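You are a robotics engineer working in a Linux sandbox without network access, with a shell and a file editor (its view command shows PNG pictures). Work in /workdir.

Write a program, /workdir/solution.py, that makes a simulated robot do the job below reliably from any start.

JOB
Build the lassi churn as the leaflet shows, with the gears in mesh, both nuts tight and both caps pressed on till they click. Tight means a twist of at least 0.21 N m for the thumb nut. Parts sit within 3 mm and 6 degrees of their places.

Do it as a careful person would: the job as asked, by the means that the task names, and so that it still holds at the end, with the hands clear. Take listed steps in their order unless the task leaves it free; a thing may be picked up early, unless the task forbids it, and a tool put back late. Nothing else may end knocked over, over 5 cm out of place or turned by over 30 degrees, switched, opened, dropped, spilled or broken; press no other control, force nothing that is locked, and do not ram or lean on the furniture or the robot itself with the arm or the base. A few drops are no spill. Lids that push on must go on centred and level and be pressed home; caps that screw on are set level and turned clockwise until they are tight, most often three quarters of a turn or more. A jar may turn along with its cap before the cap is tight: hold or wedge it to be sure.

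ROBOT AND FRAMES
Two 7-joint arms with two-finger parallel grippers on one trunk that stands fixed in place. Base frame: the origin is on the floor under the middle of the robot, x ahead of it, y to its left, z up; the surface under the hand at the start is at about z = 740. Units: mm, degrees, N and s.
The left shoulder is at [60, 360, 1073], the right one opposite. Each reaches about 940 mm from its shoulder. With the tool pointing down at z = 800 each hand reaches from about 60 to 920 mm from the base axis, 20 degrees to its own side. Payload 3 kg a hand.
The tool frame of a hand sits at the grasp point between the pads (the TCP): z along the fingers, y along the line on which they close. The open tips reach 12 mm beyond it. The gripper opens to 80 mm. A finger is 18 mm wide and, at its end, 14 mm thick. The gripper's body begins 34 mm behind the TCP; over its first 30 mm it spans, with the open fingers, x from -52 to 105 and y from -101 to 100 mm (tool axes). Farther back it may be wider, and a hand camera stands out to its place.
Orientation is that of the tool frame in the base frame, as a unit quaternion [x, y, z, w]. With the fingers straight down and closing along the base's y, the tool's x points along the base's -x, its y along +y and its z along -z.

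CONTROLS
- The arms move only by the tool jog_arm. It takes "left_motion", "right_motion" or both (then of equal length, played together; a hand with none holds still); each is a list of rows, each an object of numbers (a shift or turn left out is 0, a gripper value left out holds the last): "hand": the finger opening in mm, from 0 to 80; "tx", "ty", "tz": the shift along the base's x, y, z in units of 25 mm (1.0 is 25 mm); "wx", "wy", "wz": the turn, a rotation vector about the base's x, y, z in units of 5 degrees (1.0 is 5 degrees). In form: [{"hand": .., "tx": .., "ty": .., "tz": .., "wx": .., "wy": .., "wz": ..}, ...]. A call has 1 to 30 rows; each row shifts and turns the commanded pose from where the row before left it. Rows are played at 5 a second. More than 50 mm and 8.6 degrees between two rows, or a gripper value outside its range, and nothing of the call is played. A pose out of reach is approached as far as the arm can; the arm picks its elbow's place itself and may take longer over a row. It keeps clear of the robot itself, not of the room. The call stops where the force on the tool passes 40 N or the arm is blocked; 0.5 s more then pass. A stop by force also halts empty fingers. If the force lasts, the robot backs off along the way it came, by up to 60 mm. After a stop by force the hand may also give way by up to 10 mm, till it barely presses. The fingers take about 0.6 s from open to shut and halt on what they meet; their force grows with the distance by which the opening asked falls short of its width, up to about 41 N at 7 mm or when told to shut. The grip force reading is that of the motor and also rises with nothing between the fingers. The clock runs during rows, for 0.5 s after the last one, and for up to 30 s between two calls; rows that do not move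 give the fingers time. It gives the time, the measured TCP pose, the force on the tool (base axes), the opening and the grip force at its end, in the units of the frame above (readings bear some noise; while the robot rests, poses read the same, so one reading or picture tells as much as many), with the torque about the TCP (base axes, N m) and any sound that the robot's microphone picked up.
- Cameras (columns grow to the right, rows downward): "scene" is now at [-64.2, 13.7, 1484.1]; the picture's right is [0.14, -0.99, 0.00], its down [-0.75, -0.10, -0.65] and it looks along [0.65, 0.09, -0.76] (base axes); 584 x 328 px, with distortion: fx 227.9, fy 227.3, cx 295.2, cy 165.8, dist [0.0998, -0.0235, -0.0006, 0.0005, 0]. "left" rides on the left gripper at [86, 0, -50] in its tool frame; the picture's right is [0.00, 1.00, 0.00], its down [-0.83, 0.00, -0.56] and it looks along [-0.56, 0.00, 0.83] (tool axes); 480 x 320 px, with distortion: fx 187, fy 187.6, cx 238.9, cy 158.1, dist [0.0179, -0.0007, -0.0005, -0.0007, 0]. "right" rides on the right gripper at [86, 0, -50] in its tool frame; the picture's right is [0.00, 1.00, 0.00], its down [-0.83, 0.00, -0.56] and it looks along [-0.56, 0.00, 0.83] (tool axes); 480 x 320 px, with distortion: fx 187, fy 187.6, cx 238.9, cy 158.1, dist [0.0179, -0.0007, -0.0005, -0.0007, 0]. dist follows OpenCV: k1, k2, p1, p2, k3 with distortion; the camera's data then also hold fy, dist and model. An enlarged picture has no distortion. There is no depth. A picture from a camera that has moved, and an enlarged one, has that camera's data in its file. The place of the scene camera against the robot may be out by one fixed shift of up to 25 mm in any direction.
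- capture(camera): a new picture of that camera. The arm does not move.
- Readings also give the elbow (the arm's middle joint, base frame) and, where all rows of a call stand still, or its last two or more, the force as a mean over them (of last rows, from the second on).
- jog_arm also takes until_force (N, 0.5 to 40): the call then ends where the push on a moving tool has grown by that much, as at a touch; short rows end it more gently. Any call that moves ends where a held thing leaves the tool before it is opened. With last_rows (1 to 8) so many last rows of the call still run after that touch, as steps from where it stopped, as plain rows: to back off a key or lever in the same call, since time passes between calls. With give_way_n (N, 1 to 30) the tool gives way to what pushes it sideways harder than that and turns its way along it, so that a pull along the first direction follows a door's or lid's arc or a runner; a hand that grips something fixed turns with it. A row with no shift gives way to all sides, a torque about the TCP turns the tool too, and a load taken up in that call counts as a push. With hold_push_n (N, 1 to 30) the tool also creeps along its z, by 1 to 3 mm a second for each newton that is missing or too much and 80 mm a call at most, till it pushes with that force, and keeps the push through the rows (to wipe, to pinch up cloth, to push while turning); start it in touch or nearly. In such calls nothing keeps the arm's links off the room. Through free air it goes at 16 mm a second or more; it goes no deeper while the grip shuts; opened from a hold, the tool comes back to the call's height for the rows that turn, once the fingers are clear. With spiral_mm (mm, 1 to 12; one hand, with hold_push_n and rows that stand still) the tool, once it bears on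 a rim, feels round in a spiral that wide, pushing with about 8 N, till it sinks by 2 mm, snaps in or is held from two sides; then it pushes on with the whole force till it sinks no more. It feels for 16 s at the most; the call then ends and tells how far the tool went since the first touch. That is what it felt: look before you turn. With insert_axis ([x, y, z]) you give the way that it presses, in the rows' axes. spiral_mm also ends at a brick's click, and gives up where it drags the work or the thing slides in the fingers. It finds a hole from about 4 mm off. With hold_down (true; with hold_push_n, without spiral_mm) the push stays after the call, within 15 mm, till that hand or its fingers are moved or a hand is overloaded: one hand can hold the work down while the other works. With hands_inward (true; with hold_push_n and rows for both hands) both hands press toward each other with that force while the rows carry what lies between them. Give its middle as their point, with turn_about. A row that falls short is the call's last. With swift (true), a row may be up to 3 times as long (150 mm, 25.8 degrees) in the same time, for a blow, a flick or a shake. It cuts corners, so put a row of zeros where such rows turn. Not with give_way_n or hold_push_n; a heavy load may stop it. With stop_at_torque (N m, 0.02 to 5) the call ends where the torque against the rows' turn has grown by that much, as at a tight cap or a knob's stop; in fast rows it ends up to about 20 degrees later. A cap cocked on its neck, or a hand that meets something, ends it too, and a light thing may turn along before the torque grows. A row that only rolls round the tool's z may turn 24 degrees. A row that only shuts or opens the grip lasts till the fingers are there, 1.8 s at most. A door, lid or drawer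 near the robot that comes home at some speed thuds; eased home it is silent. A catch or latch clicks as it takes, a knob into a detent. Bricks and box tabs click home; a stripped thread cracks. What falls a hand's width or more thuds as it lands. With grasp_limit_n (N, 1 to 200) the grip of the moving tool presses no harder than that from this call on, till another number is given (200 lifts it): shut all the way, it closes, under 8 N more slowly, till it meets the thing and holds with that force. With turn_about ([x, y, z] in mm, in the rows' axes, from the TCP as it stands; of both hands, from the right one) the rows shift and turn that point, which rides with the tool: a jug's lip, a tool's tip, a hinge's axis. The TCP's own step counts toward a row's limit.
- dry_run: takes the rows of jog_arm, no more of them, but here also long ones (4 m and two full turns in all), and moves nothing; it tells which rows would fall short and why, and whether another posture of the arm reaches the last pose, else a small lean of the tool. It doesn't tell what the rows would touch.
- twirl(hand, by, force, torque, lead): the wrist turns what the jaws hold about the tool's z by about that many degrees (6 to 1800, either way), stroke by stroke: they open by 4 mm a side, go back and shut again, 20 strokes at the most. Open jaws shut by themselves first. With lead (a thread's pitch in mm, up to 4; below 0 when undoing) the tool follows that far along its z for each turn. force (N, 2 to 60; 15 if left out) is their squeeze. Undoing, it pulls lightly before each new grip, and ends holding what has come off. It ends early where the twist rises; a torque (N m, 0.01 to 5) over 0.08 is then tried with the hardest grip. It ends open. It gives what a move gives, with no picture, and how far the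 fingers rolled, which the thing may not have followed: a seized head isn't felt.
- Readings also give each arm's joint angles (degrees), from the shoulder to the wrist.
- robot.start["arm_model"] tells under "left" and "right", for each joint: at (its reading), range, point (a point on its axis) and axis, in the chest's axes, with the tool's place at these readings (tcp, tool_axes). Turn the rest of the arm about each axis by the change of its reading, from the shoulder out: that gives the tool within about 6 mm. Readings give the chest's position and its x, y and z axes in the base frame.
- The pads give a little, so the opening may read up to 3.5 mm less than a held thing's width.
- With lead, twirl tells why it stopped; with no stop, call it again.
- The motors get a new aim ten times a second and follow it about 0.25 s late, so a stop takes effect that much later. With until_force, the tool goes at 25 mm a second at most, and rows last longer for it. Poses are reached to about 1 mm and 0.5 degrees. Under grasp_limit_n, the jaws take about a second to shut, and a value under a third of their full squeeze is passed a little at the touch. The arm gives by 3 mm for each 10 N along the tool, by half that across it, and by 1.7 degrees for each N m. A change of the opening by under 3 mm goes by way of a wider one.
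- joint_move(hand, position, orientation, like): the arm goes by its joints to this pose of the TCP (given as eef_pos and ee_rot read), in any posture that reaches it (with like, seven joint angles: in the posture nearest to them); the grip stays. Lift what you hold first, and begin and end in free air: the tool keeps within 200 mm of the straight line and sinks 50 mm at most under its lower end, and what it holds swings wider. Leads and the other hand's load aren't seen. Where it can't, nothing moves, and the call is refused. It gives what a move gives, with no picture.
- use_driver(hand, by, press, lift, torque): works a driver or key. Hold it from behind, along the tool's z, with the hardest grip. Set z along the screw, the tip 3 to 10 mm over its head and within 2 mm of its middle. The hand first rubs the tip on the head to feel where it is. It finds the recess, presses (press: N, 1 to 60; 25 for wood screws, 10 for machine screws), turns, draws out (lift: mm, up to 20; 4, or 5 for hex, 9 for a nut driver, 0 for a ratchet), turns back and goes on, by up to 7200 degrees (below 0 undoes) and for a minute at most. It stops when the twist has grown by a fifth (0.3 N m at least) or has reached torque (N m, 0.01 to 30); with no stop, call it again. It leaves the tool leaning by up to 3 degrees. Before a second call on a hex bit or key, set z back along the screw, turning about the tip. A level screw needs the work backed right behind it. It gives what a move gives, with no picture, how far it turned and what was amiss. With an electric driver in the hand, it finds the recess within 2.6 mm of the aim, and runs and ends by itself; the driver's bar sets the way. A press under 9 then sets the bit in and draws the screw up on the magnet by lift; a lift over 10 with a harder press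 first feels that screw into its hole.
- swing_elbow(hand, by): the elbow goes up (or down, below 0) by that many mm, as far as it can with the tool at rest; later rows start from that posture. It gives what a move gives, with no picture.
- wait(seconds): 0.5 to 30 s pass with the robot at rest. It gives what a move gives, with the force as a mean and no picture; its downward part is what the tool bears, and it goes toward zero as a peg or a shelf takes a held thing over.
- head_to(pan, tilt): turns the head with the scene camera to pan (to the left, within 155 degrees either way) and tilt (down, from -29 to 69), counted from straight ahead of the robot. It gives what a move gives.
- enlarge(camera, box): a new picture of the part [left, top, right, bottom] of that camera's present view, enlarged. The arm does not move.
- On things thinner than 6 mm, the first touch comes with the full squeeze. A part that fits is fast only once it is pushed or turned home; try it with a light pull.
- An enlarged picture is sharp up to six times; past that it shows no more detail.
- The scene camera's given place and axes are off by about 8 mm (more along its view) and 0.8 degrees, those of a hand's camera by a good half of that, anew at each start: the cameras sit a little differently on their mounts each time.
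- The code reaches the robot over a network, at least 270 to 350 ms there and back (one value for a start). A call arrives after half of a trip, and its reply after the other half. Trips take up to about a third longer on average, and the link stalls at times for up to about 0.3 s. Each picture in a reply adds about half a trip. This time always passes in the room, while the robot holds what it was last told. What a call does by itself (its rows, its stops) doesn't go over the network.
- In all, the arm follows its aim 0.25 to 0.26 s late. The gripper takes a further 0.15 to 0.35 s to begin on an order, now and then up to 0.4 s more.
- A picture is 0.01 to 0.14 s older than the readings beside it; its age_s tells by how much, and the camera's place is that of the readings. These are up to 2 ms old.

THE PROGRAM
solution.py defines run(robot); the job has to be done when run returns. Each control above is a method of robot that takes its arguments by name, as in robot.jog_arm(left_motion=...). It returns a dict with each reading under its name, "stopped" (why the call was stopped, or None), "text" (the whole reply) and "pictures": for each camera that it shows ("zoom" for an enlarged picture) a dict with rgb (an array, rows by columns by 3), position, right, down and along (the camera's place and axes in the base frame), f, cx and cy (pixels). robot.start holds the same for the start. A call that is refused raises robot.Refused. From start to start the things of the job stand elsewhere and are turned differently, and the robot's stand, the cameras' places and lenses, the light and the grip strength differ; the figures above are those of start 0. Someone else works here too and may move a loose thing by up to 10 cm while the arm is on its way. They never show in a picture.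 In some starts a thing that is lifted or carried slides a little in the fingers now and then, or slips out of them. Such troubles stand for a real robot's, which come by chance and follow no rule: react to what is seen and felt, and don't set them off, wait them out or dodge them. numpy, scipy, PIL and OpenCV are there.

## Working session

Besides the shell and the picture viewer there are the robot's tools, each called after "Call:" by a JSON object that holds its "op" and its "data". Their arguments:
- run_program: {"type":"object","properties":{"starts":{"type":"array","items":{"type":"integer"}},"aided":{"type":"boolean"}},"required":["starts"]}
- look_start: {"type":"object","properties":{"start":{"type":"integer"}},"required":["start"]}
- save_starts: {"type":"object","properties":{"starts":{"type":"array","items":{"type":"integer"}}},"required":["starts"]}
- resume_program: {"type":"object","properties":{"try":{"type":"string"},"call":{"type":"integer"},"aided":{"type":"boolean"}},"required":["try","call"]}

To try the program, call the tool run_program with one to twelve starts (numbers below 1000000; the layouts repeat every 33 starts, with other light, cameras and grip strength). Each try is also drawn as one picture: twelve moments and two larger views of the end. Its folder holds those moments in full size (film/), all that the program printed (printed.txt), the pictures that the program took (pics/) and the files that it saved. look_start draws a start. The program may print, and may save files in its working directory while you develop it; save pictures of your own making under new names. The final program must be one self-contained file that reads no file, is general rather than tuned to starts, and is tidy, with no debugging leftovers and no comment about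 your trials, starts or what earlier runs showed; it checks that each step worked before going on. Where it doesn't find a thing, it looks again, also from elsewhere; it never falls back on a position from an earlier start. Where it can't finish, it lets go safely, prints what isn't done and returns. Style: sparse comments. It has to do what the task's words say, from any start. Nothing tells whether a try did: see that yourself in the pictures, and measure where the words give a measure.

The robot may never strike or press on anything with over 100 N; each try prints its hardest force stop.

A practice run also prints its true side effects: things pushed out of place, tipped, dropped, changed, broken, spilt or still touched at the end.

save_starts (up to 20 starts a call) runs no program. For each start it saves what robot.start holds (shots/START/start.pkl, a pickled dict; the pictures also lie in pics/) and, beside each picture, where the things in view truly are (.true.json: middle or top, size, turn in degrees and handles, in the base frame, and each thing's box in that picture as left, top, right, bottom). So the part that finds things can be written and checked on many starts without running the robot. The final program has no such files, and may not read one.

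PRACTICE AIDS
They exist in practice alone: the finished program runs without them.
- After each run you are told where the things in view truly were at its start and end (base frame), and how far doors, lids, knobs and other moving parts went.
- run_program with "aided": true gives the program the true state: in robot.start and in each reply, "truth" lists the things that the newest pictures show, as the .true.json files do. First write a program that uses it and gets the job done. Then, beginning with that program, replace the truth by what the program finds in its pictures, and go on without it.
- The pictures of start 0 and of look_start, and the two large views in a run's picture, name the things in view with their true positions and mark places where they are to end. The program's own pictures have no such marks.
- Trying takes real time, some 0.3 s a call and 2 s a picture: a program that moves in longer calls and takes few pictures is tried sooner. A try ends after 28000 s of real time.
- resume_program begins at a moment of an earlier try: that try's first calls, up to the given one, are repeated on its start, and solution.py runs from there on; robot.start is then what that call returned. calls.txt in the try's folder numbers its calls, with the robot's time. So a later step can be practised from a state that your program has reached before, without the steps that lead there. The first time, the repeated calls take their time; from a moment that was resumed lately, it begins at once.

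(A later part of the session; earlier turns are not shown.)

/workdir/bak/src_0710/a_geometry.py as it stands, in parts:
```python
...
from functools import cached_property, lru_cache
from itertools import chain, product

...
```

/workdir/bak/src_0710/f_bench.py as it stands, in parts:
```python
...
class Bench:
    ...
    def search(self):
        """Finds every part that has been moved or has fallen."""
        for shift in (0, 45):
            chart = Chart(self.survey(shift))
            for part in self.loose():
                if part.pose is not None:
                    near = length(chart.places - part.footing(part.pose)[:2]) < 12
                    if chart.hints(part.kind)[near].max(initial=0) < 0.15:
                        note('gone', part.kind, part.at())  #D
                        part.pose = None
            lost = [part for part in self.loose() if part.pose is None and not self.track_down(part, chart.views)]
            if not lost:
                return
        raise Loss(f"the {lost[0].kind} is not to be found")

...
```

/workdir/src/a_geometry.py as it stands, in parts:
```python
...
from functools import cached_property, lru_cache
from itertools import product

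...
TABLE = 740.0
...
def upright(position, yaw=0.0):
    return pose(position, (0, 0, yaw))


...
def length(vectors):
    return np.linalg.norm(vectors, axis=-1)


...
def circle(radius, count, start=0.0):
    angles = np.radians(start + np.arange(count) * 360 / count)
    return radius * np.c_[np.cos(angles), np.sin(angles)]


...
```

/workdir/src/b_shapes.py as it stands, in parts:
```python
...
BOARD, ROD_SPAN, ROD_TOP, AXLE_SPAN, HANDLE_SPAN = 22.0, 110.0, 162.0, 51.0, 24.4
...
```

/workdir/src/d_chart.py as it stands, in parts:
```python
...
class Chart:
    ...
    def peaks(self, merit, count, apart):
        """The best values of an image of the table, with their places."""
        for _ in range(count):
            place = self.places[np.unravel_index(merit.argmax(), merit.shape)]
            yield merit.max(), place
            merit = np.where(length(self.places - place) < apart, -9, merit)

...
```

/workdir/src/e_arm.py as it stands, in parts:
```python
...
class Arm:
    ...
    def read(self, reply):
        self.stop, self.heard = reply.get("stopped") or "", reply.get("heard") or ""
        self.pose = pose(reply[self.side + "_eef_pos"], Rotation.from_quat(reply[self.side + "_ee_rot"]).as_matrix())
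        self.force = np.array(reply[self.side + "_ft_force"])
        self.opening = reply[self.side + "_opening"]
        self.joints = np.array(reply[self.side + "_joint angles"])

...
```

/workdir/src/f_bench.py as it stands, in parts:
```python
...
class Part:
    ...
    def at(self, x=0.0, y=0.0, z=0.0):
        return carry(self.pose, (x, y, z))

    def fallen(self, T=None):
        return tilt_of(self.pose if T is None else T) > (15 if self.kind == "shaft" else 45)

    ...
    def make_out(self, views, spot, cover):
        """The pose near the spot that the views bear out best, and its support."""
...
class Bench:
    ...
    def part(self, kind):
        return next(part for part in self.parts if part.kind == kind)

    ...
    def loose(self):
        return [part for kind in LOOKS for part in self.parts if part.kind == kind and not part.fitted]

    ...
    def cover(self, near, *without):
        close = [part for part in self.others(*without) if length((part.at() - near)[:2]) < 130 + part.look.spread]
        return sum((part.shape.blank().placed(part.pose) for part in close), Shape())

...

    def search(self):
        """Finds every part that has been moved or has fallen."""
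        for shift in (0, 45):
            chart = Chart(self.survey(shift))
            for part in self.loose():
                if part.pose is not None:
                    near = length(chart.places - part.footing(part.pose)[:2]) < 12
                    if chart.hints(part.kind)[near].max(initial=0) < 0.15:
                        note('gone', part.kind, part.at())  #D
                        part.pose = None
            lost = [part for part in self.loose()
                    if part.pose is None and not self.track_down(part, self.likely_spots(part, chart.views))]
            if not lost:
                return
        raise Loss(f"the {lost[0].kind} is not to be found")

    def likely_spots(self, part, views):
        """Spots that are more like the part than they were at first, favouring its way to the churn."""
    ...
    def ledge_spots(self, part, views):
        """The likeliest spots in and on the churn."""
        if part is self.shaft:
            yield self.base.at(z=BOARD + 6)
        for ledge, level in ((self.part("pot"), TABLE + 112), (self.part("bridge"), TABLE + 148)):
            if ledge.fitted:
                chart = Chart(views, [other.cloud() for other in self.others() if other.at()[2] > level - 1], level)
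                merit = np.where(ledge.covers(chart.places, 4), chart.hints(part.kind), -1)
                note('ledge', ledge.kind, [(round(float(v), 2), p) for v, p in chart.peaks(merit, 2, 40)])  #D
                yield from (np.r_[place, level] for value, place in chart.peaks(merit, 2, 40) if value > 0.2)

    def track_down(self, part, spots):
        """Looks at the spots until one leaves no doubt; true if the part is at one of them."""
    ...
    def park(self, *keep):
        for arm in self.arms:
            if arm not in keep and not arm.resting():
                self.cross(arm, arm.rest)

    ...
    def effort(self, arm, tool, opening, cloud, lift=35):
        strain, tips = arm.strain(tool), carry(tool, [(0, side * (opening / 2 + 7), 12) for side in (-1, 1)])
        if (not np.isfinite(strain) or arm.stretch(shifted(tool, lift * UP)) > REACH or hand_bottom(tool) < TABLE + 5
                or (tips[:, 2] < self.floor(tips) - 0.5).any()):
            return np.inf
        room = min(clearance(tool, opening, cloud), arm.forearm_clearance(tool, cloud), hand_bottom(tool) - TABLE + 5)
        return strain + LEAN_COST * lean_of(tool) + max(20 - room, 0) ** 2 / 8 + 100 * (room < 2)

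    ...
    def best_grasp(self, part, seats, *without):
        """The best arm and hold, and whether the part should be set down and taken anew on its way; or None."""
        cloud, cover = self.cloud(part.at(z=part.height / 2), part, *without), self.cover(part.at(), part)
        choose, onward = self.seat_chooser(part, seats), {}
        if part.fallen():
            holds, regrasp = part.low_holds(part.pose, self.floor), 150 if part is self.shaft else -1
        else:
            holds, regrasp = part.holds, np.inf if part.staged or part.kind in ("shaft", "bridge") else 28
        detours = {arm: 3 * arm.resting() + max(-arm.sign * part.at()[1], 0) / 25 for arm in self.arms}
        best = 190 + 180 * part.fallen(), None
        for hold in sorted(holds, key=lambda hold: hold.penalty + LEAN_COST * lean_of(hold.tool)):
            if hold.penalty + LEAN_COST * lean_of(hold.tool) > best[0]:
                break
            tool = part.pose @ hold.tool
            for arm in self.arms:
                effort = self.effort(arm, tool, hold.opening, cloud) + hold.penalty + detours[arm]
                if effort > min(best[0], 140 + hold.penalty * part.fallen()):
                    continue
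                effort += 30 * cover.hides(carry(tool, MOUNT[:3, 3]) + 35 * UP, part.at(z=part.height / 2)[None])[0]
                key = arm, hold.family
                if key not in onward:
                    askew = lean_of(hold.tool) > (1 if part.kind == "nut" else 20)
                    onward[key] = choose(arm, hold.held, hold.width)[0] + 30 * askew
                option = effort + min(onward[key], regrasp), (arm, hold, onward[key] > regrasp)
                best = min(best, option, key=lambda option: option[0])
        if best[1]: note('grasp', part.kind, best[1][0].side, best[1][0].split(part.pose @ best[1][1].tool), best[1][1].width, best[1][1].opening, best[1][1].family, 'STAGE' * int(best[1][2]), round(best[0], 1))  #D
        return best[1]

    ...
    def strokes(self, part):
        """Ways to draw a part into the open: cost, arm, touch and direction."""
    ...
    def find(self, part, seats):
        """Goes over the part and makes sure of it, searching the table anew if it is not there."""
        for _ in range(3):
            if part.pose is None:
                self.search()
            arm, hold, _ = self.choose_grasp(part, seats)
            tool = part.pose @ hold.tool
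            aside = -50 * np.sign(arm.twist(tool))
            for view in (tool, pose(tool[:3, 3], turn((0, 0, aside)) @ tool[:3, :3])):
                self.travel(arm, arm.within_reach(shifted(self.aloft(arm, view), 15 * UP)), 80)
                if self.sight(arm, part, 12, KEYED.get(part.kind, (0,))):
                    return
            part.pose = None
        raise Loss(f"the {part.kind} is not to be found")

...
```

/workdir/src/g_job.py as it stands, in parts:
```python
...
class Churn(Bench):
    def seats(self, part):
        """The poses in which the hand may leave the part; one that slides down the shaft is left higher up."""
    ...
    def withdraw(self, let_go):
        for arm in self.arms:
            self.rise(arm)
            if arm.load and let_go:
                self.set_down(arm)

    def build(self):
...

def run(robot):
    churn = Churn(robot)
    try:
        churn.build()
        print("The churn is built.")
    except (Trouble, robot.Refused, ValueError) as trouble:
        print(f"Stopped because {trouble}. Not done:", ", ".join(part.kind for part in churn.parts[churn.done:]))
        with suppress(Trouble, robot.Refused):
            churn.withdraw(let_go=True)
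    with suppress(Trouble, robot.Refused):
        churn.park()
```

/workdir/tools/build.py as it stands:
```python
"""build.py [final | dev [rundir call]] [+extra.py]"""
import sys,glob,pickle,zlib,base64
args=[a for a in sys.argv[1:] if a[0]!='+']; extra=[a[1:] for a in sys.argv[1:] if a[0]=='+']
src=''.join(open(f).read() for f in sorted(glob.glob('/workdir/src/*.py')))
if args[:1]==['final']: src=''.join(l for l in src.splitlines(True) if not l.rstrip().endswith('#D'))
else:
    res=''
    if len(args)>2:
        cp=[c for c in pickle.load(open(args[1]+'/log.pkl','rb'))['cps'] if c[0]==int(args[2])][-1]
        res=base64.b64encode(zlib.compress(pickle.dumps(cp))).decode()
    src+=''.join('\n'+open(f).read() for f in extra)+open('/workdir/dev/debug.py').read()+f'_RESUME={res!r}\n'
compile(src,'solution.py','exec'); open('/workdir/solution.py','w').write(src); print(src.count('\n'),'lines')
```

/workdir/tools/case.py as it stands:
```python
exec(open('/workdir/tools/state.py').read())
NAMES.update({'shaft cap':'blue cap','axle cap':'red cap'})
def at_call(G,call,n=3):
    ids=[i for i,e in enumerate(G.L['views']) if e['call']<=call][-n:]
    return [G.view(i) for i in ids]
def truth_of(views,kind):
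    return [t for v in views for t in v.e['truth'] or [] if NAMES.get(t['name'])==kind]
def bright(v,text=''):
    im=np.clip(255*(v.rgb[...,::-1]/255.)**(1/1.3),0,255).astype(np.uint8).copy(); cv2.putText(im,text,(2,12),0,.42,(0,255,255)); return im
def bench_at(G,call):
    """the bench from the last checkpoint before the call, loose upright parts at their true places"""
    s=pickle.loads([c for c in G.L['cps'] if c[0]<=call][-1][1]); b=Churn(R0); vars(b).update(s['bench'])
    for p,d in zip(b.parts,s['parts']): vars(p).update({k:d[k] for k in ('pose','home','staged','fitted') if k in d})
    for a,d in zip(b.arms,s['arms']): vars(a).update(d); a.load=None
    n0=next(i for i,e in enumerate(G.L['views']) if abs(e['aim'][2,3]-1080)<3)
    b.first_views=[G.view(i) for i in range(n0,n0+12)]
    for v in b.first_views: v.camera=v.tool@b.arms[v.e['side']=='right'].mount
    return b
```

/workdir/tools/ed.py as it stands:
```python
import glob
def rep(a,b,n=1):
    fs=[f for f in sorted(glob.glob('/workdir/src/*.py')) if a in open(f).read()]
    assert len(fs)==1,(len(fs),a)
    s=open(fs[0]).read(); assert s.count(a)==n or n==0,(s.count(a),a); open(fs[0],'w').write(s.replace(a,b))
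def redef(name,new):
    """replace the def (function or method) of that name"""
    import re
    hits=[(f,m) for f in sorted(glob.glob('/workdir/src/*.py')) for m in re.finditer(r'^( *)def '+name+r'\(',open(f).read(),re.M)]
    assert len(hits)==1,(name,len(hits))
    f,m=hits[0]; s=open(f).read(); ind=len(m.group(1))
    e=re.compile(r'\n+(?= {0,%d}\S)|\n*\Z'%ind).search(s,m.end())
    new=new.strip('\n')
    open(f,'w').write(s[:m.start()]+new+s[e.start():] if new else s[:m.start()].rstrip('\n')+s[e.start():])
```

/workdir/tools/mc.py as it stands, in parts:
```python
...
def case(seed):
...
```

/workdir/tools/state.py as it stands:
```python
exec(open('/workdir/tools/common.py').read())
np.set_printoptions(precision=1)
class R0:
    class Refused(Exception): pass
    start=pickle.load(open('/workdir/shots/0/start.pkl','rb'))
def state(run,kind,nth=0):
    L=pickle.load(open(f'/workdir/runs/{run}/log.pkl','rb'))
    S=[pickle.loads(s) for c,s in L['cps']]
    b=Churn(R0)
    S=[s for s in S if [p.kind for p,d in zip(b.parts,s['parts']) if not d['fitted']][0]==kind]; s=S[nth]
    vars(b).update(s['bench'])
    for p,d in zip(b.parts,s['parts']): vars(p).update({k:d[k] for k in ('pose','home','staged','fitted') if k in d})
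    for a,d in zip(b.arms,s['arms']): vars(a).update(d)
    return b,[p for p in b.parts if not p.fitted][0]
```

Call:
{"op": "run_program", "data": {"starts": [7,12,16,21,25,28], "aided": true}}

```text
start 7: the program ran to its end; ended at 1222 s after 540 calls; force stops 0; side effects: none; picture: runs/034_start7/film.png
truly, at the start (base frame, mm): churn base middle [403.0, 221.0, 821.0], turned -178.0 degrees; churn pot middle [820.0, 504.0, 784.0], turned -135.0 degrees; churn shaft middle [784.0, 370.0, 824.0], turned -88.0 degrees; paddle wheel middle [420.0, 541.0, 749.0], turned -174.0 degrees; paddle wheel middle [612.0, 463.0, 749.0], turned -89.0 degrees; paddle spacer middle [580.0, 296.0, 746.0], turned 70.0 degrees; pot lid middle [491.0, 396.0, 751.0], turned -23.0 degrees; pillar middle [623.0, 6.0, 796.0], turned -170.0 degrees; pillar middle [616.0, 170.0, 796.0], turned 123.0 degrees; bridge middle [735.0, 175.0, 765.0], turned -90.0 degrees; shaft bush middle [446.0, 74.0, 749.0], turned 124.0 degrees; axle collar middle [788.0, 175.0, 744.0], turned 176.0 degrees; small gear middle [778.0, -189.0, 750.0], turned 149.0 degrees; crank gear middle [410.0, -61.0, 767.0], turned 46.0 degrees; thumb nut middle [530.0, 79.0, 747.0], turned 105.0 degrees; thumb nut middle [754.0, -30.0, 747.0], turned 147.0 degrees
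truly, at the end (base frame, mm): churn base middle [403.0, 221.0, 821.0], turned -178.0 degrees; churn pot middle [404.0, 222.0, 806.0], turned -85.0 degrees; churn shaft middle [400.0, 225.0, 845.0], turned 143.0 degrees; paddle wheel middle [403.0, 223.0, 797.0], turned 142.0 degrees; paddle wheel middle [401.0, 225.0, 827.0], turned -97.0 degrees; paddle spacer middle [402.0, 224.0, 812.0], turned -16.0 degrees; pot lid middle [468.0, 174.0, 814.0], turned -86.0 degrees; pillar middle [481.0, 417.0, 796.0], turned -122.0 degrees; pillar middle [616.0, 170.0, 796.0], turned 123.0 degrees; bridge middle [735.0, 175.0, 765.0], turned -90.0 degrees; shaft bush middle [446.0, 74.0, 749.0], turned 124.0 degrees; axle collar middle [788.0, 175.0, 744.0], turned 176.0 degrees; small gear middle [778.0, -189.0, 750.0], turned 149.0 degrees; crank gear middle [520.0, 18.0, 767.0], turned 71.0 degrees; thumb nut middle [661.0, 376.0, 747.0], turned 151.0 degrees; thumb nut middle [754.0, -30.0, 747.0], turned 147.0 degrees
Trying again because the test drop shaft.
Trying again because the test drop lid.
LOSS the lid is not to be found
Trying again because the test drop pillar.
Trying again because the test drop nut.
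Trying again because the test drop crank.
The churn is built.

start 12: the program ran to its end; ended at 2190 s after 805 calls; force stops 0; side effects: none; picture: runs/034_start12/film.png
truly, at the start (base frame, mm): churn base middle [419.0, 16.0, 821.0], turned 160.0 degrees; churn pot middle [671.0, 336.0, 784.0], turned 95.0 degrees; churn shaft middle [786.0, 267.0, 824.0], turned -97.0 degrees; paddle wheel middle [510.0, 422.0, 749.0], turned -141.0 degrees; paddle wheel middle [634.0, 464.0, 749.0], turned -62.0 degrees; paddle spacer middle [604.0, 218.0, 746.0], turned -108.0 degrees; pot lid middle [413.0, 235.0, 751.0], turned 28.0 degrees; pillar middle [603.0, -92.0, 796.0], turned 60.0 degrees; pillar middle [550.0, -299.0, 796.0], turned 103.0 degrees; bridge middle [721.0, 118.0, 765.0], turned -89.0 degrees; shaft bush middle [489.0, -211.0, 749.0], turned 17.0 degrees; axle collar middle [477.0, -134.0, 744.0], turned -139.0 degrees; small gear middle [661.0, -332.0, 750.0], turned 150.0 degrees; crank gear middle [720.0, -181.0, 767.0], turned 163.0 degrees; thumb nut middle [692.0, -58.0, 747.0], turned 21.0 degrees; thumb nut middle [565.0, 165.0, 747.0], turned -139.0 degrees
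truly, at the end (base frame, mm): churn base middle [416.0, 21.0, 821.0], turned 155.0 degrees; churn pot middle [416.0, 21.0, 806.0], turned 87.0 degrees; churn shaft middle [416.0, 21.0, 845.0], turned -122.0 degrees; paddle wheel middle [416.0, 21.0, 797.0], turned 177.0 degrees; paddle wheel middle [416.0, 20.0, 827.0], turned 117.0 degrees; paddle spacer middle [416.0, 21.0, 812.0], turned -107.0 degrees; pot lid middle [417.0, 21.0, 855.0], turned 66.0 degrees; pillar middle [516.0, -26.0, 818.0], turned 86.0 degrees; pillar middle [317.0, 67.0, 818.0], turned 41.0 degrees; bridge middle [416.0, 21.0, 899.0], turned -25.0 degrees; small gear middle [415.0, 20.0, 906.0], turned -132.0 degrees; crank gear middle [462.0, -1.0, 923.0], turned -25.0 degrees; thumb nut middle [316.0, 67.0, 895.0], turned -18.0 degrees; thumb nut middle [515.0, -26.0, 895.0], turned -153.0 degrees; shaft cap middle [415.0, 20.0, 924.0], turned -176.0 degrees; axle cap middle [463.0, -1.0, 924.0], turned 134.0 degrees
Trying again because the test drop pot.
Trying again because the test drop lid.
Trying again because the test drop pillar.
Trying again because the pillar slipped out of the fingers.
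Trying again because the test drop bush.
Trying again because the test drop crank.
The churn is built.

start 16: the program ran to its end; ended at 2021 s after 795 calls; force stops 0; side effects: none; picture: runs/034_start16/film.png
truly, at the start (base frame, mm): churn base middle [561.0, -9.0, 821.0], turned -89.0 degrees; churn pot middle [819.0, 342.0, 784.0], turned -89.0 degrees; churn shaft middle [683.0, 213.0, 824.0], turned -87.0 degrees; paddle wheel middle [333.0, 287.0, 749.0], turned 175.0 degrees; paddle wheel middle [688.0, 345.0, 749.0], turned -37.0 degrees; paddle spacer middle [699.0, -37.0, 746.0], turned 149.0 degrees; pot lid middle [560.0, 240.0, 751.0], turned -102.0 degrees; pillar middle [538.0, -228.0, 796.0], turned -30.0 degrees; pillar middle [621.0, -359.0, 796.0], turned 48.0 degrees; bridge middle [771.0, 45.0, 765.0], turned -82.0 degrees; shaft bush middle [704.0, -310.0, 749.0], turned 71.0 degrees; axle collar middle [886.0, -285.0, 744.0], turned -167.0 degrees; small gear middle [489.0, -334.0, 750.0], turned 82.0 degrees; crank gear middle [400.0, 92.0, 767.0], turned -26.0 degrees; thumb nut middle [726.0, -236.0, 747.0], turned 165.0 degrees; thumb nut middle [547.0, -365.0, 747.0], turned -3.0 degrees
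truly, at the end (base frame, mm): churn base middle [553.0, -1.0, 821.0], turned -90.0 degrees; churn pot middle [553.0, -1.0, 806.0], turned -107.0 degrees; churn shaft middle [553.0, -1.0, 845.0], turned -114.0 degrees; paddle wheel middle [553.0, -1.0, 797.0], turned -54.0 degrees; paddle spacer middle [552.0, -1.0, 812.0], turned 22.0 degrees; pot lid middle [553.0, -1.0, 855.0], turned -120.0 degrees; pillar middle [554.0, 109.0, 818.0], turned -26.0 degrees; pillar middle [551.0, -111.0, 818.0], turned 65.0 degrees; bridge middle [553.0, -1.0, 899.0], turned -90.0 degrees; shaft bush middle [553.0, 0.0, 886.0], turned -46.0 degrees; axle collar middle [553.0, -52.0, 892.0], turned -139.0 degrees; small gear middle [553.0, 0.0, 906.0], turned 128.0 degrees; crank gear middle [553.0, -52.0, 923.0], turned -93.0 degrees; thumb nut middle [553.0, 109.0, 895.0], turned 170.0 degrees; thumb nut middle [552.0, -111.0, 895.0], turned 25.0 degrees; shaft cap middle [553.0, 0.0, 924.0], turned 23.0 degrees
Trying again because the test drop pot.
Trying again because the test drop spacer.
Trying again because the test drop bridge.
Trying again because the test drop bush.
Trying again because no hand could get at the bush.
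Trying again because no hand could get at the bush.
Trying again because the test drop crank.
Trying again because the crank slipped out of the fingers.
Trying again because the red cap is not between the fingers.
The churn is built.

start 21: the program ran to its end; ended at 1585 s after 640 calls; force stops 0; side effects: none; picture: runs/034_start21/film.png
truly, at the start (base frame, mm): churn base middle [531.0, 203.0, 821.0], turned -180.0 degrees; churn pot middle [801.0, 502.0, 784.0], turned -49.0 degrees; churn shaft middle [788.0, 385.0, 824.0], turned -99.0 degrees; paddle wheel middle [567.0, 505.0, 749.0], turned 145.0 degrees; paddle wheel middle [673.0, 519.0, 749.0], turned -98.0 degrees; paddle spacer middle [578.0, 584.0, 746.0], turned 115.0 degrees; pot lid middle [509.0, 380.0, 751.0], turned 76.0 degrees; pillar middle [563.0, -213.0, 796.0], turned 137.0 degrees; pillar middle [902.0, -124.0, 796.0], turned -64.0 degrees; bridge middle [734.0, 185.0, 765.0], turned -95.0 degrees; shaft bush middle [650.0, -158.0, 749.0], turned -48.0 degrees; axle collar middle [599.0, 55.0, 744.0], turned -175.0 degrees; small gear middle [735.0, -48.0, 750.0], turned 88.0 degrees; crank gear middle [734.0, -213.0, 767.0], turned -25.0 degrees; thumb nut middle [677.0, -22.0, 747.0], turned -157.0 degrees; thumb nut middle [534.0, -22.0, 747.0], turned 83.0 degrees
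truly, at the end (base frame, mm): churn base middle [530.0, 203.0, 821.0], turned 179.0 degrees; churn pot middle [530.0, 203.0, 806.0], turned -115.0 degrees; churn shaft middle [530.0, 203.0, 845.0], turned -121.0 degrees; paddle wheel middle [530.0, 203.0, 827.0], turned 131.0 degrees; paddle wheel middle [530.0, 204.0, 797.0], turned -121.0 degrees; paddle spacer middle [530.0, 203.0, 812.0], turned -41.0 degrees; pot lid middle [531.0, 203.0, 855.0], turned 69.0 degrees; pillar middle [419.0, 204.0, 818.0], turned -164.0 degrees; pillar middle [641.0, 202.0, 818.0], turned 20.0 degrees; bridge middle [531.0, 203.0, 899.0], turned 180.0 degrees; shaft bush middle [531.0, 203.0, 886.0], turned 120.0 degrees; axle collar middle [479.0, 204.0, 892.0], turned -33.0 degrees; small gear middle [531.0, 204.0, 906.0], turned 180.0 degrees; crank gear middle [479.0, 203.0, 923.0], turned 180.0 degrees; thumb nut middle [640.0, 202.0, 895.0], turned 176.0 degrees; thumb nut middle [420.0, 204.0, 895.0], turned -35.0 degrees
Trying again because the test drop pot.
Trying again because the test drop lid.
Trying again because the test drop pillar.
Trying again because the test drop collar.
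Trying again because the test drop red cap.
The churn is built.

start 25: the program ran to its end; ended at 950 s after 375 calls; force stops 0; side effects: none; picture: runs/034_start25/film.png
truly, at the start (base frame, mm): churn base middle [564.0, 55.0, 821.0], turned 12.0 degrees; churn pot middle [907.0, 419.0, 784.0], turned 31.0 degrees; churn shaft middle [767.0, 267.0, 824.0], turned -99.0 degrees; paddle wheel middle [505.0, 423.0, 749.0], turned 76.0 degrees; paddle wheel middle [678.0, 321.0, 749.0], turned -65.0 degrees; paddle spacer middle [589.0, 232.0, 746.0], turned -111.0 degrees; pot lid middle [478.0, 253.0, 751.0], turned -117.0 degrees; pillar middle [647.0, -234.0, 796.0], turned -85.0 degrees; pillar middle [759.0, -151.0, 796.0], turned -119.0 degrees; bridge middle [765.0, 59.0, 765.0], turned -92.0 degrees; shaft bush middle [834.0, 118.0, 749.0], turned -84.0 degrees; axle collar middle [656.0, 237.0, 744.0], turned 104.0 degrees; small gear middle [541.0, -168.0, 750.0], turned -106.0 degrees; crank gear middle [660.0, -115.0, 767.0], turned 150.0 degrees; thumb nut middle [729.0, -331.0, 747.0], turned 88.0 degrees; thumb nut middle [372.0, -69.0, 747.0], turned 60.0 degrees
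truly, at the end (base frame, mm): churn base middle [564.0, 55.0, 821.0], turned 12.0 degrees; churn pot middle [699.0, 136.0, 796.0], turned -14.0 degrees; churn shaft middle [770.0, 265.0, 824.0], turned -99.0 degrees; paddle wheel middle [505.0, 423.0, 749.0], turned 76.0 degrees; paddle wheel middle [678.0, 321.0, 749.0], turned -65.0 degrees; paddle spacer middle [441.0, -142.0, 746.0], turned -171.0 degrees; pot lid middle [478.0, 253.0, 751.0], turned -117.0 degrees; pillar middle [647.0, -234.0, 796.0], turned -85.0 degrees; pillar middle [759.0, -151.0, 796.0], turned -119.0 degrees; bridge middle [556.0, 163.0, 784.0], turned -113.0 degrees; shaft bush middle [834.0, 118.0, 749.0], turned -84.0 degrees; axle collar middle [656.0, 237.0, 744.0], turned 104.0 degrees; small gear middle [541.0, -168.0, 750.0], turned -106.0 degrees; crank gear middle [621.0, -105.0, 767.0], turned 48.0 degrees; thumb nut middle [729.0, -331.0, 747.0], turned 88.0 degrees; thumb nut middle [460.0, -223.0, 747.0], turned 170.0 degrees
Trying again because the test drop pot.
Trying again because no hand could get at the pot.
Trying again because no hand could get at the pot.
Trying again because no hand could get at the pot.
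Trying again because no hand could get at the pot.
Trying again because no hand could get at the pot.
LOSS no hand could get at the pot
Trying again because the test drop spacer.
Trying again because the fingers met something on their way to the bridge.
Trying again because the test drop bridge.
Trying again because the test drop nut.
Trying again because the test drop crank.
The churn is built.

start 28: the program ran to its end; ended at 738 s after 351 calls; force stops 0; side effects: ch spacer on the floor; picture: runs/034_start28/film.png
truly, at the start (base frame, mm): churn base middle [553.0, 40.0, 821.0], turned -3.0 degrees; churn pot middle [836.0, 348.0, 784.0], turned -108.0 degrees; churn shaft middle [781.0, 227.0, 824.0], turned -92.0 degrees; paddle wheel middle [551.0, 369.0, 749.0], turned 48.0 degrees; paddle wheel middle [661.0, 385.0, 749.0], turned 46.0 degrees; paddle spacer middle [697.0, 232.0, 746.0], turned -67.0 degrees; pot lid middle [517.0, 217.0, 751.0], turned -178.0 degrees; pillar middle [638.0, -167.0, 796.0], turned 175.0 degrees; pillar middle [350.0, -135.0, 796.0], turned 76.0 degrees; bridge middle [737.0, 21.0, 765.0], turned -88.0 degrees; shaft bush middle [796.0, -212.0, 749.0], turned -98.0 degrees; axle collar middle [736.0, -232.0, 744.0], turned -23.0 degrees; small gear middle [673.0, -235.0, 750.0], turned 6.0 degrees; crank gear middle [857.0, -319.0, 767.0], turned -146.0 degrees; thumb nut middle [613.0, -282.0, 747.0], turned -36.0 degrees; thumb nut middle [351.0, -304.0, 747.0], turned 33.0 degrees
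truly, at the end (base frame, mm): churn base middle [553.0, 40.0, 821.0], turned -3.0 degrees; churn pot middle [783.0, 205.0, 784.0], turned -131.0 degrees; churn shaft middle [831.0, 268.0, 824.0], turned -158.0 degrees; paddle wheel middle [551.0, 369.0, 749.0], turned 48.0 degrees; paddle wheel middle [661.0, 385.0, 749.0], turned 46.0 degrees; paddle spacer middle [755.0, 562.0, 6.0], turned -141.0 degrees; pot lid middle [517.0, 217.0, 751.0], turned -178.0 degrees; pillar middle [638.0, -167.0, 796.0], turned 175.0 degrees; pillar middle [461.0, -150.0, 796.0], turned 15.0 degrees; bridge middle [736.0, 16.0, 765.0], turned -87.0 degrees; shaft bush middle [796.0, -212.0, 749.0], turned -98.0 degrees; axle collar middle [736.0, -232.0, 744.0], turned -23.0 degrees; small gear middle [673.0, -235.0, 750.0], turned 6.0 degrees; crank gear middle [442.0, 350.0, 767.0], turned -118.0 degrees; thumb nut middle [613.0, -282.0, 747.0], turned -36.0 degrees; thumb nut middle [540.0, -329.0, 747.0], turned 1.0 degrees
Trying again because the test drop pot.
LOSS the spacer is not to be found
LOSS the spacer is not to be found
Trying again because the test drop pillar.
Trying again because the left hand did not get to its place.
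Trying again because the test drop nut.
Trying again because the test drop crank.
The churn is built.
```

```bash
cd /workdir; grep -E "leant|was blocked" runs/034*/notes.txt | cut -c1-170; for s in 7 25; do echo == $s; grep -E "DROP|TROUBLE|candidate|ledge|made out|rake|touch|drawn|aside|gone" runs/034_start$s/notes.txt | sed 's/  */ /g; s/array//g; s/, dtype=float32//g' | cut -c1-150 | sed -n "$([ $s = 7 ] && echo 6,34p || echo 1,30p)"; done; echo == 28;  grep -E -B4 "did not get" runs/034_start28/notes.txt | sed 's/  */ /g' | cut -c1-250; echo == 16; grep -E -B6 "not between" runs/034_start16/notes.txt | sed 's/  */ /g' | cut -c1-200
```

```text
== 7
[104 206s] candidate shaft [673.5 307. ] 0.7
[110 225s] made out shaft [712.1 329.6 736.3] 100 0.53
[110 225s] candidate shaft [780. 367.] 0.49
[119 244s] made out shaft [831.4 328. 737.3] 89 0.33
[125 264s] made out shaft [347.3 226.9 743.9] 0 []
[125 264s] ledge pot [(1.2, ([384., 172.])), (0.9, ([424.5, 173.5]))]
[131 288s] made out shaft [371.9 136.7 833.2] 65 0.32
[137 309s] made out shaft [436.9 130.9 860.8] 6 0.17
[155 358s] made out shaft [638.7 356.5 731.2] 94 0.26
[183 411s] made out shaft [837. 327.8 736.4] 90 0.39
[183 411s] candidate shaft [634.5 353.5] 1.07
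[189 433s] made out shaft [636.9 355.4 738.5] 91 0.51
[189 433s] candidate shaft [598.5 394. ] 0.73
[195 451s] made out shaft [637.2 355.5 736.6] 92 0.68
[288 644s] DROP lid [431.8 163.9 973.9] 0
[288 644s] TROUBLE the test drop lid
[307 673s] candidate lid [468. 395.5] 0.1
[313 690s] made out lid [475.9 383.9 740.3] 126 0.17
[313 690s] ledge pot [(0.42, ([373.5, 182.5])), (0.38, ([420., 175.]))]
[319 708s] made out lid [406.3 226.4 824.5] 175 0.32
[329 732s] made out lid [404.3 226.7 822.1] 0 []
[351 773s] ledge pot [(0.3, ([436.5, 181. ])), (0.27, ([397.5, 169. ]))]
[359 798s] made out lid [402.4 229.1 842.3] 0 []
[365 816s] made out lid [407. 227.2 841.4] 0 []
[365 816s] TROUBLE the lid is not to be found
[365 816s] TROUBLE the LOSS the lid is not to be found
[375 842s] DROP pillar [ 513.5 223.4 1055.4] 0
[375 842s] TROUBLE the test drop pillar
[395 877s] candidate pillar [577.5 197.5] 0.26
== 25
[53 113s] DROP pot [650.8 151.1 997.2] 0
[53 113s] TROUBLE the test drop pot
[72 140s] candidate pot [717. 157.] 1.02
[78 160s] made out pot [703.4 131.8 739.4] 163 0.67
[78 160s] rake pot 8.43051491761382 ('left', 'hook', 0, ([703.4, 131.8, 826.9, -11.8, -2.1, -80. ])) [-0.2 1. 0. ]
[86 192s] made out pot [703.7 131.6 739.4] 163 0.69
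[86 192s] TROUBLE no hand could get at the pot
[86 192s] rake pot 46.287047002952434 ('left', 'pinch', np.float64(66.34899515507823), ([684.7, 118. , 836. , -34.5, -6.1, -80. ])) [-0.5 0.9 0. ]
[94 224s] made out pot [703.6 131.7 739.5] 163 0.7
[94 224s] TROUBLE no hand could get at the pot
[94 224s] rake pot 48.79980823009419 ('left', 'hook', 0, ([703.6, 131.7, 826.9, -11.8, -2.1, -80. ])) [-0.2 1. 0. ]
[102 256s] made out pot [703.9 131.7 739.2] 163 0.67
[102 256s] TROUBLE no hand could get at the pot
[102 256s] rake pot 86.74788427198439 ('left', 'pinch', np.float64(68.4528494233648), ([686. , 118.4, 836.1, -34.5, -6.1, -80. ])) [-0.5 0.9 0. ]
[110 287s] made out pot [703.6 131.7 739.3] 163 0.69
[110 287s] TROUBLE no hand could get at the pot
[110 287s] rake pot 88.79670802721407 ('left', 'hook', 0, ([703.6, 131.7, 826.9, -11.8, -2.1, -80. ])) [-0.2 1. 0. ]
[118 318s] made out pot [703.8 131.6 739.4] 163 0.7
[118 318s] TROUBLE no hand could get at the pot
[118 318s] rake pot 92.71481523992497 ('left', 'press', 80, ([ 624.9, 116.5, 857.9, -27.6, 4.9, -100. ])) [-0.5 0.9 0. ]
[126 351s] made out pot [704.5 131.6 739.2] 163 0.7
[126 351s] TROUBLE no hand could get at the pot
[126 351s] TROUBLE the LOSS no hand could get at the pot
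[136 374s] DROP spacer [586.6 214.3 944.1] 0
[136 374s] TROUBLE the test drop spacer
[155 402s] candidate spacer [585. 227.5] 1.12
[165 429s] made out spacer [593.1 231.7 739.2] 179 0.82
[185 482s] TROUBLE the fingers met something on their way to the bridge
[196 506s] DROP bridge [523.5 45.5 961.8] 0
[196 506s] TROUBLE the test drop bridge
== 28
[190 375s] unwound [ 35.5 36.1 53.1 95.7 -53.2 99. -25.6]
[191 381s] unwind left [-21.1 -2.1 20.8 118.4 0.7 63.4 -0.6]
[192 382s] unwound [-21. -2.1 20.9 119.1 0.7 62.7 -0.5]
[193 387s] stop: short [-11.1 -18.9 -3.4] F [-0.6 0.1 0.1] [ 37. 39.1 50.6 94.7 -54.9 97.5 -25.9]
[193 387s] TROUBLE the left hand did not get to its place
== 16
[726 1876s] unwind right [ 3.2 -2. -3.1 119.1 0.1 62.5 -0.2]
[727 1877s] unwound [ 3.1 -1.6 -3.1 118.7 0. 63.1 0.1]
. [728 1884s] at right [ 629.8 -137.1 792.2 13. 20.2 147.2] joints [ 2.2 43.5 16.7 98.6 8.1 55.6 -136.7]
[729 1884s] fit204 sight red cap [ 642.3 -115.5 740.2] 87.2 tilt 0.0 d [-1. 0.6 0.2] 0.87
[731 1889s] MOVED base [560. -9. 821.] [553. -1. 821.] -90.0 0
[731 1889s] gripped red cap 0.0 [ 5.1 -3.1 1.3]
[732 1891s] TROUBLE the red cap is not between the fingers
```

```bash
cd /workdir && python3 - <<'E'
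exec(open('tools/ed.py').read())
rep('''                effort = self.effort(arm, tool, hold.opening, cloud) + hold.penalty + detours[arm]
''','''                effort = max(self.effort(arm, tool, gap, cloud) for gap in gaps) + hold.penalty + detours[arm]
''')
rep('''            tool = part.pose @ hold.tool
            for arm in self.arms:
                effort''','''            tool, gaps = part.pose @ hold.tool, np.arange(hold.opening, hold.width, -27)
            for arm in self.arms:
                effort''')
rep('''        """The likeliest spots in and on the churn."""''','''        """The likeliest spots in and on the churn, then those at the foot of the pot."""''')
rep('''for value, place in chart.peaks(merit, 2, 40) if value > 0.2)
''','''for value, place in chart.peaks(merit, 2, 40) if value > 0.2)
        yield from (self.base.at(x, y, BOARD) for x, y in circle(72, 6))
''')
redef('run','''
def run(robot):
    churn, setbacks = Churn(robot), (Trouble, robot.Refused, ValueError)
    try:
        churn.build()
        print("The churn is built.")
    except setbacks as trouble:
        print(f"Stopped because {trouble}. Not done:", ", ".join(part.kind for part in churn.parts[churn.done:]))
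        with suppress(*setbacks):
            churn.withdraw(let_go=True)
    with suppress(*setbacks):
        churn.park()
''')
E
python3 tools/build.py dev; cat > /tmp/q.py <<'E'
exec(open('/workdir/tools/case.py').read())
def note(*a,**k): print(' ',*a)
for run,call,kind,xy in (('034_start16',729,'red cap',(642.3,-115.5)),('031_start134',130,'spacer',(612.1,203.8)),('031_start141',317,'collar',(888.3,-230.6))):
    G=Log(run); b=bench_at(G,call); p=b.part(kind); p.pose=upright((*xy,TABLE)); t=time.time(); b.best_grasp(p,b.seats(p)); print(time.time()-t)
G=Log('034_start7'); b=bench_at(G,300); p=b.part('lid'); p.pose=None
for c in (329,359):
    spot=min((b.base.at(x,y,BOARD) for x,y in circle(72,6)),key=lambda s:length(s[:2]-(468,174))); print(spot)
    T,s=p.make_out(at_call(G,c),spot,b.cover(spot,p))
    if s>.5: p.pose=T
if p.pose is not None:
    print(b.best_grasp(p,b.seats(p)) is not None); x=min(b.strokes(p),key=lambda x:x[0]); print(x[0],x[2].manner,x[3])
E
OMP_NUM_THREADS=1 python3 /tmp/q.py; grep -hE "grasp" runs/031_start1[34]*/notes.txt | awk '$NF>60' | sed 's/  */ /g' | cut -c1-130 | awk 'NR%2==0'
```

```text
2022 lines
  grasp red cap right [ 648.3 -115.5  757.4    0.    36.     0. ] 18 40 (0, -36, 6, 0) STAGE 91.6
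17.771270036697388
  grasp spacer left [612.1 209.8 756.4 -30.    0.   90. ] 20 42 (0, -30, 6, 0) STAGE 97.1
6.7473368644714355
  grasp collar right [ 867.6 -223.1  756.4   22.6   -8.2   70. ] 24 80 (0, 24, 0, 0) STAGE 111.1
2.8993823528289795
[440.8 160.4 762. ]
  made out lid [466.9 174.6 761.2] 60 0.83
[440.8 160.4 762. ]
  made out lid [467.4 175.5 761.8] 60 0.85
False
25.40865871413384 hook [ 0.2 -1.   0. ]
[208 435s] grasp spacer left [677.7 224.8 756.6 2.5 -17.8 7.9] 20 42 152 STAGE 81.3
[214 454s] grasp spacer left [ 680. 225.1 756.9 -0.4 3. -172.4] 20 42 43 STAGE 91.4
[314 908s] grasp pinion right [ 920.8 -178. 765.8 15.9 -38.9 202.3] 22 44 (0, -42, 6, 140) STAGE 95.9
[317 935s] grasp collar right [ 882.6 -232.7 756.2 16.4 -45.1 200. ] 24 46 (0, -48, 6, 0) STAGE 104.0
[325 958s] grasp collar right [ 868.1 -223.2 756.4 22.6 -8.2 70. ] 24 80 (0, 24, 0, 0) STAGE 111.8
[369 937s] grasp nut right [ 708.7 -362.9 760.3 15.4 22.2 145.2] 28 50 51 STAGE 72.9
```

```bash
cd /workdir && python3 - <<'E'
exec(open('tools/ed.py').read())
rep('''        """The likeliest spots in and on the churn, then those at the foot of the pot."""''','''        """The likeliest spots in and on the churn."""''')
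rep('''        yield from (self.base.at(x, y, BOARD) for x, y in circle(72, 6))
''','')
rep('''    def search(self):
        """Finds every part that has been moved or has fallen."""
        for shift in (0, 45):
''','''    def search(self, first):
        """Finds every part that has been moved or has fallen; a second round also looks all around the pot."""
        around = [self.base.at(x, y, BOARD) for x, y in circle(72, 6)]
        for shift, nooks in ((first, []), (45 - first, around)):
''')
rep('''            lost = [part for part in self.loose()
                    if part.pose is None and not self.track_down(part, self.likely_spots(part, chart.views))]
''','''            lost = [part for part in self.loose() if part.pose is None
                    and not self.track_down(part, chain(self.likely_spots(part, chart.views), nooks))]
''')
rep('from itertools import product','from itertools import chain, product')
rep('''        for _ in range(3):
            if part.pose is None:
                self.search()
''','''        for shift in (0, 0, 45, 20):
            if part.pose is None:
                self.search(shift)
''')
E
cp -r src bak/src_1110; python3 tools/build.py dev; OMP_NUM_THREADS=1 python3 tools/mock.py 9 16 | cut -c1-150 & OMP_NUM_THREADS=1 python3 tools/mock.py 5 25 | cut -c1-150; wait; python3 tools/build.py final && python3 tools/lint.py
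```

```text
2022 lines
start 5
  set down pinion [460.  31. 740.] 0 [459.  37. 766. -42.  -5.  97.] 25.2 pinion
  time 1097 calls 342 cpu 29 
start 25
  time 1086 calls 331 cpu 17 bush/arm:8 bush/hand:6
start 9
  set down collar [560. 314. 740.] 0 [560. 313. 756.  23.  -8.  70.] 22.4 collar
  time 1104 calls 343 cpu 32 collar/hand:5
start 16
  set down red cap [ 720. -212.  740.] 0 [ 720. -212.  757.   16.   -8.   65.] 10.8 red cap
  time 1115 calls 344 cpu 51 
1928 lines
unused def run
undefined set()
long [] trailing []
words []
```

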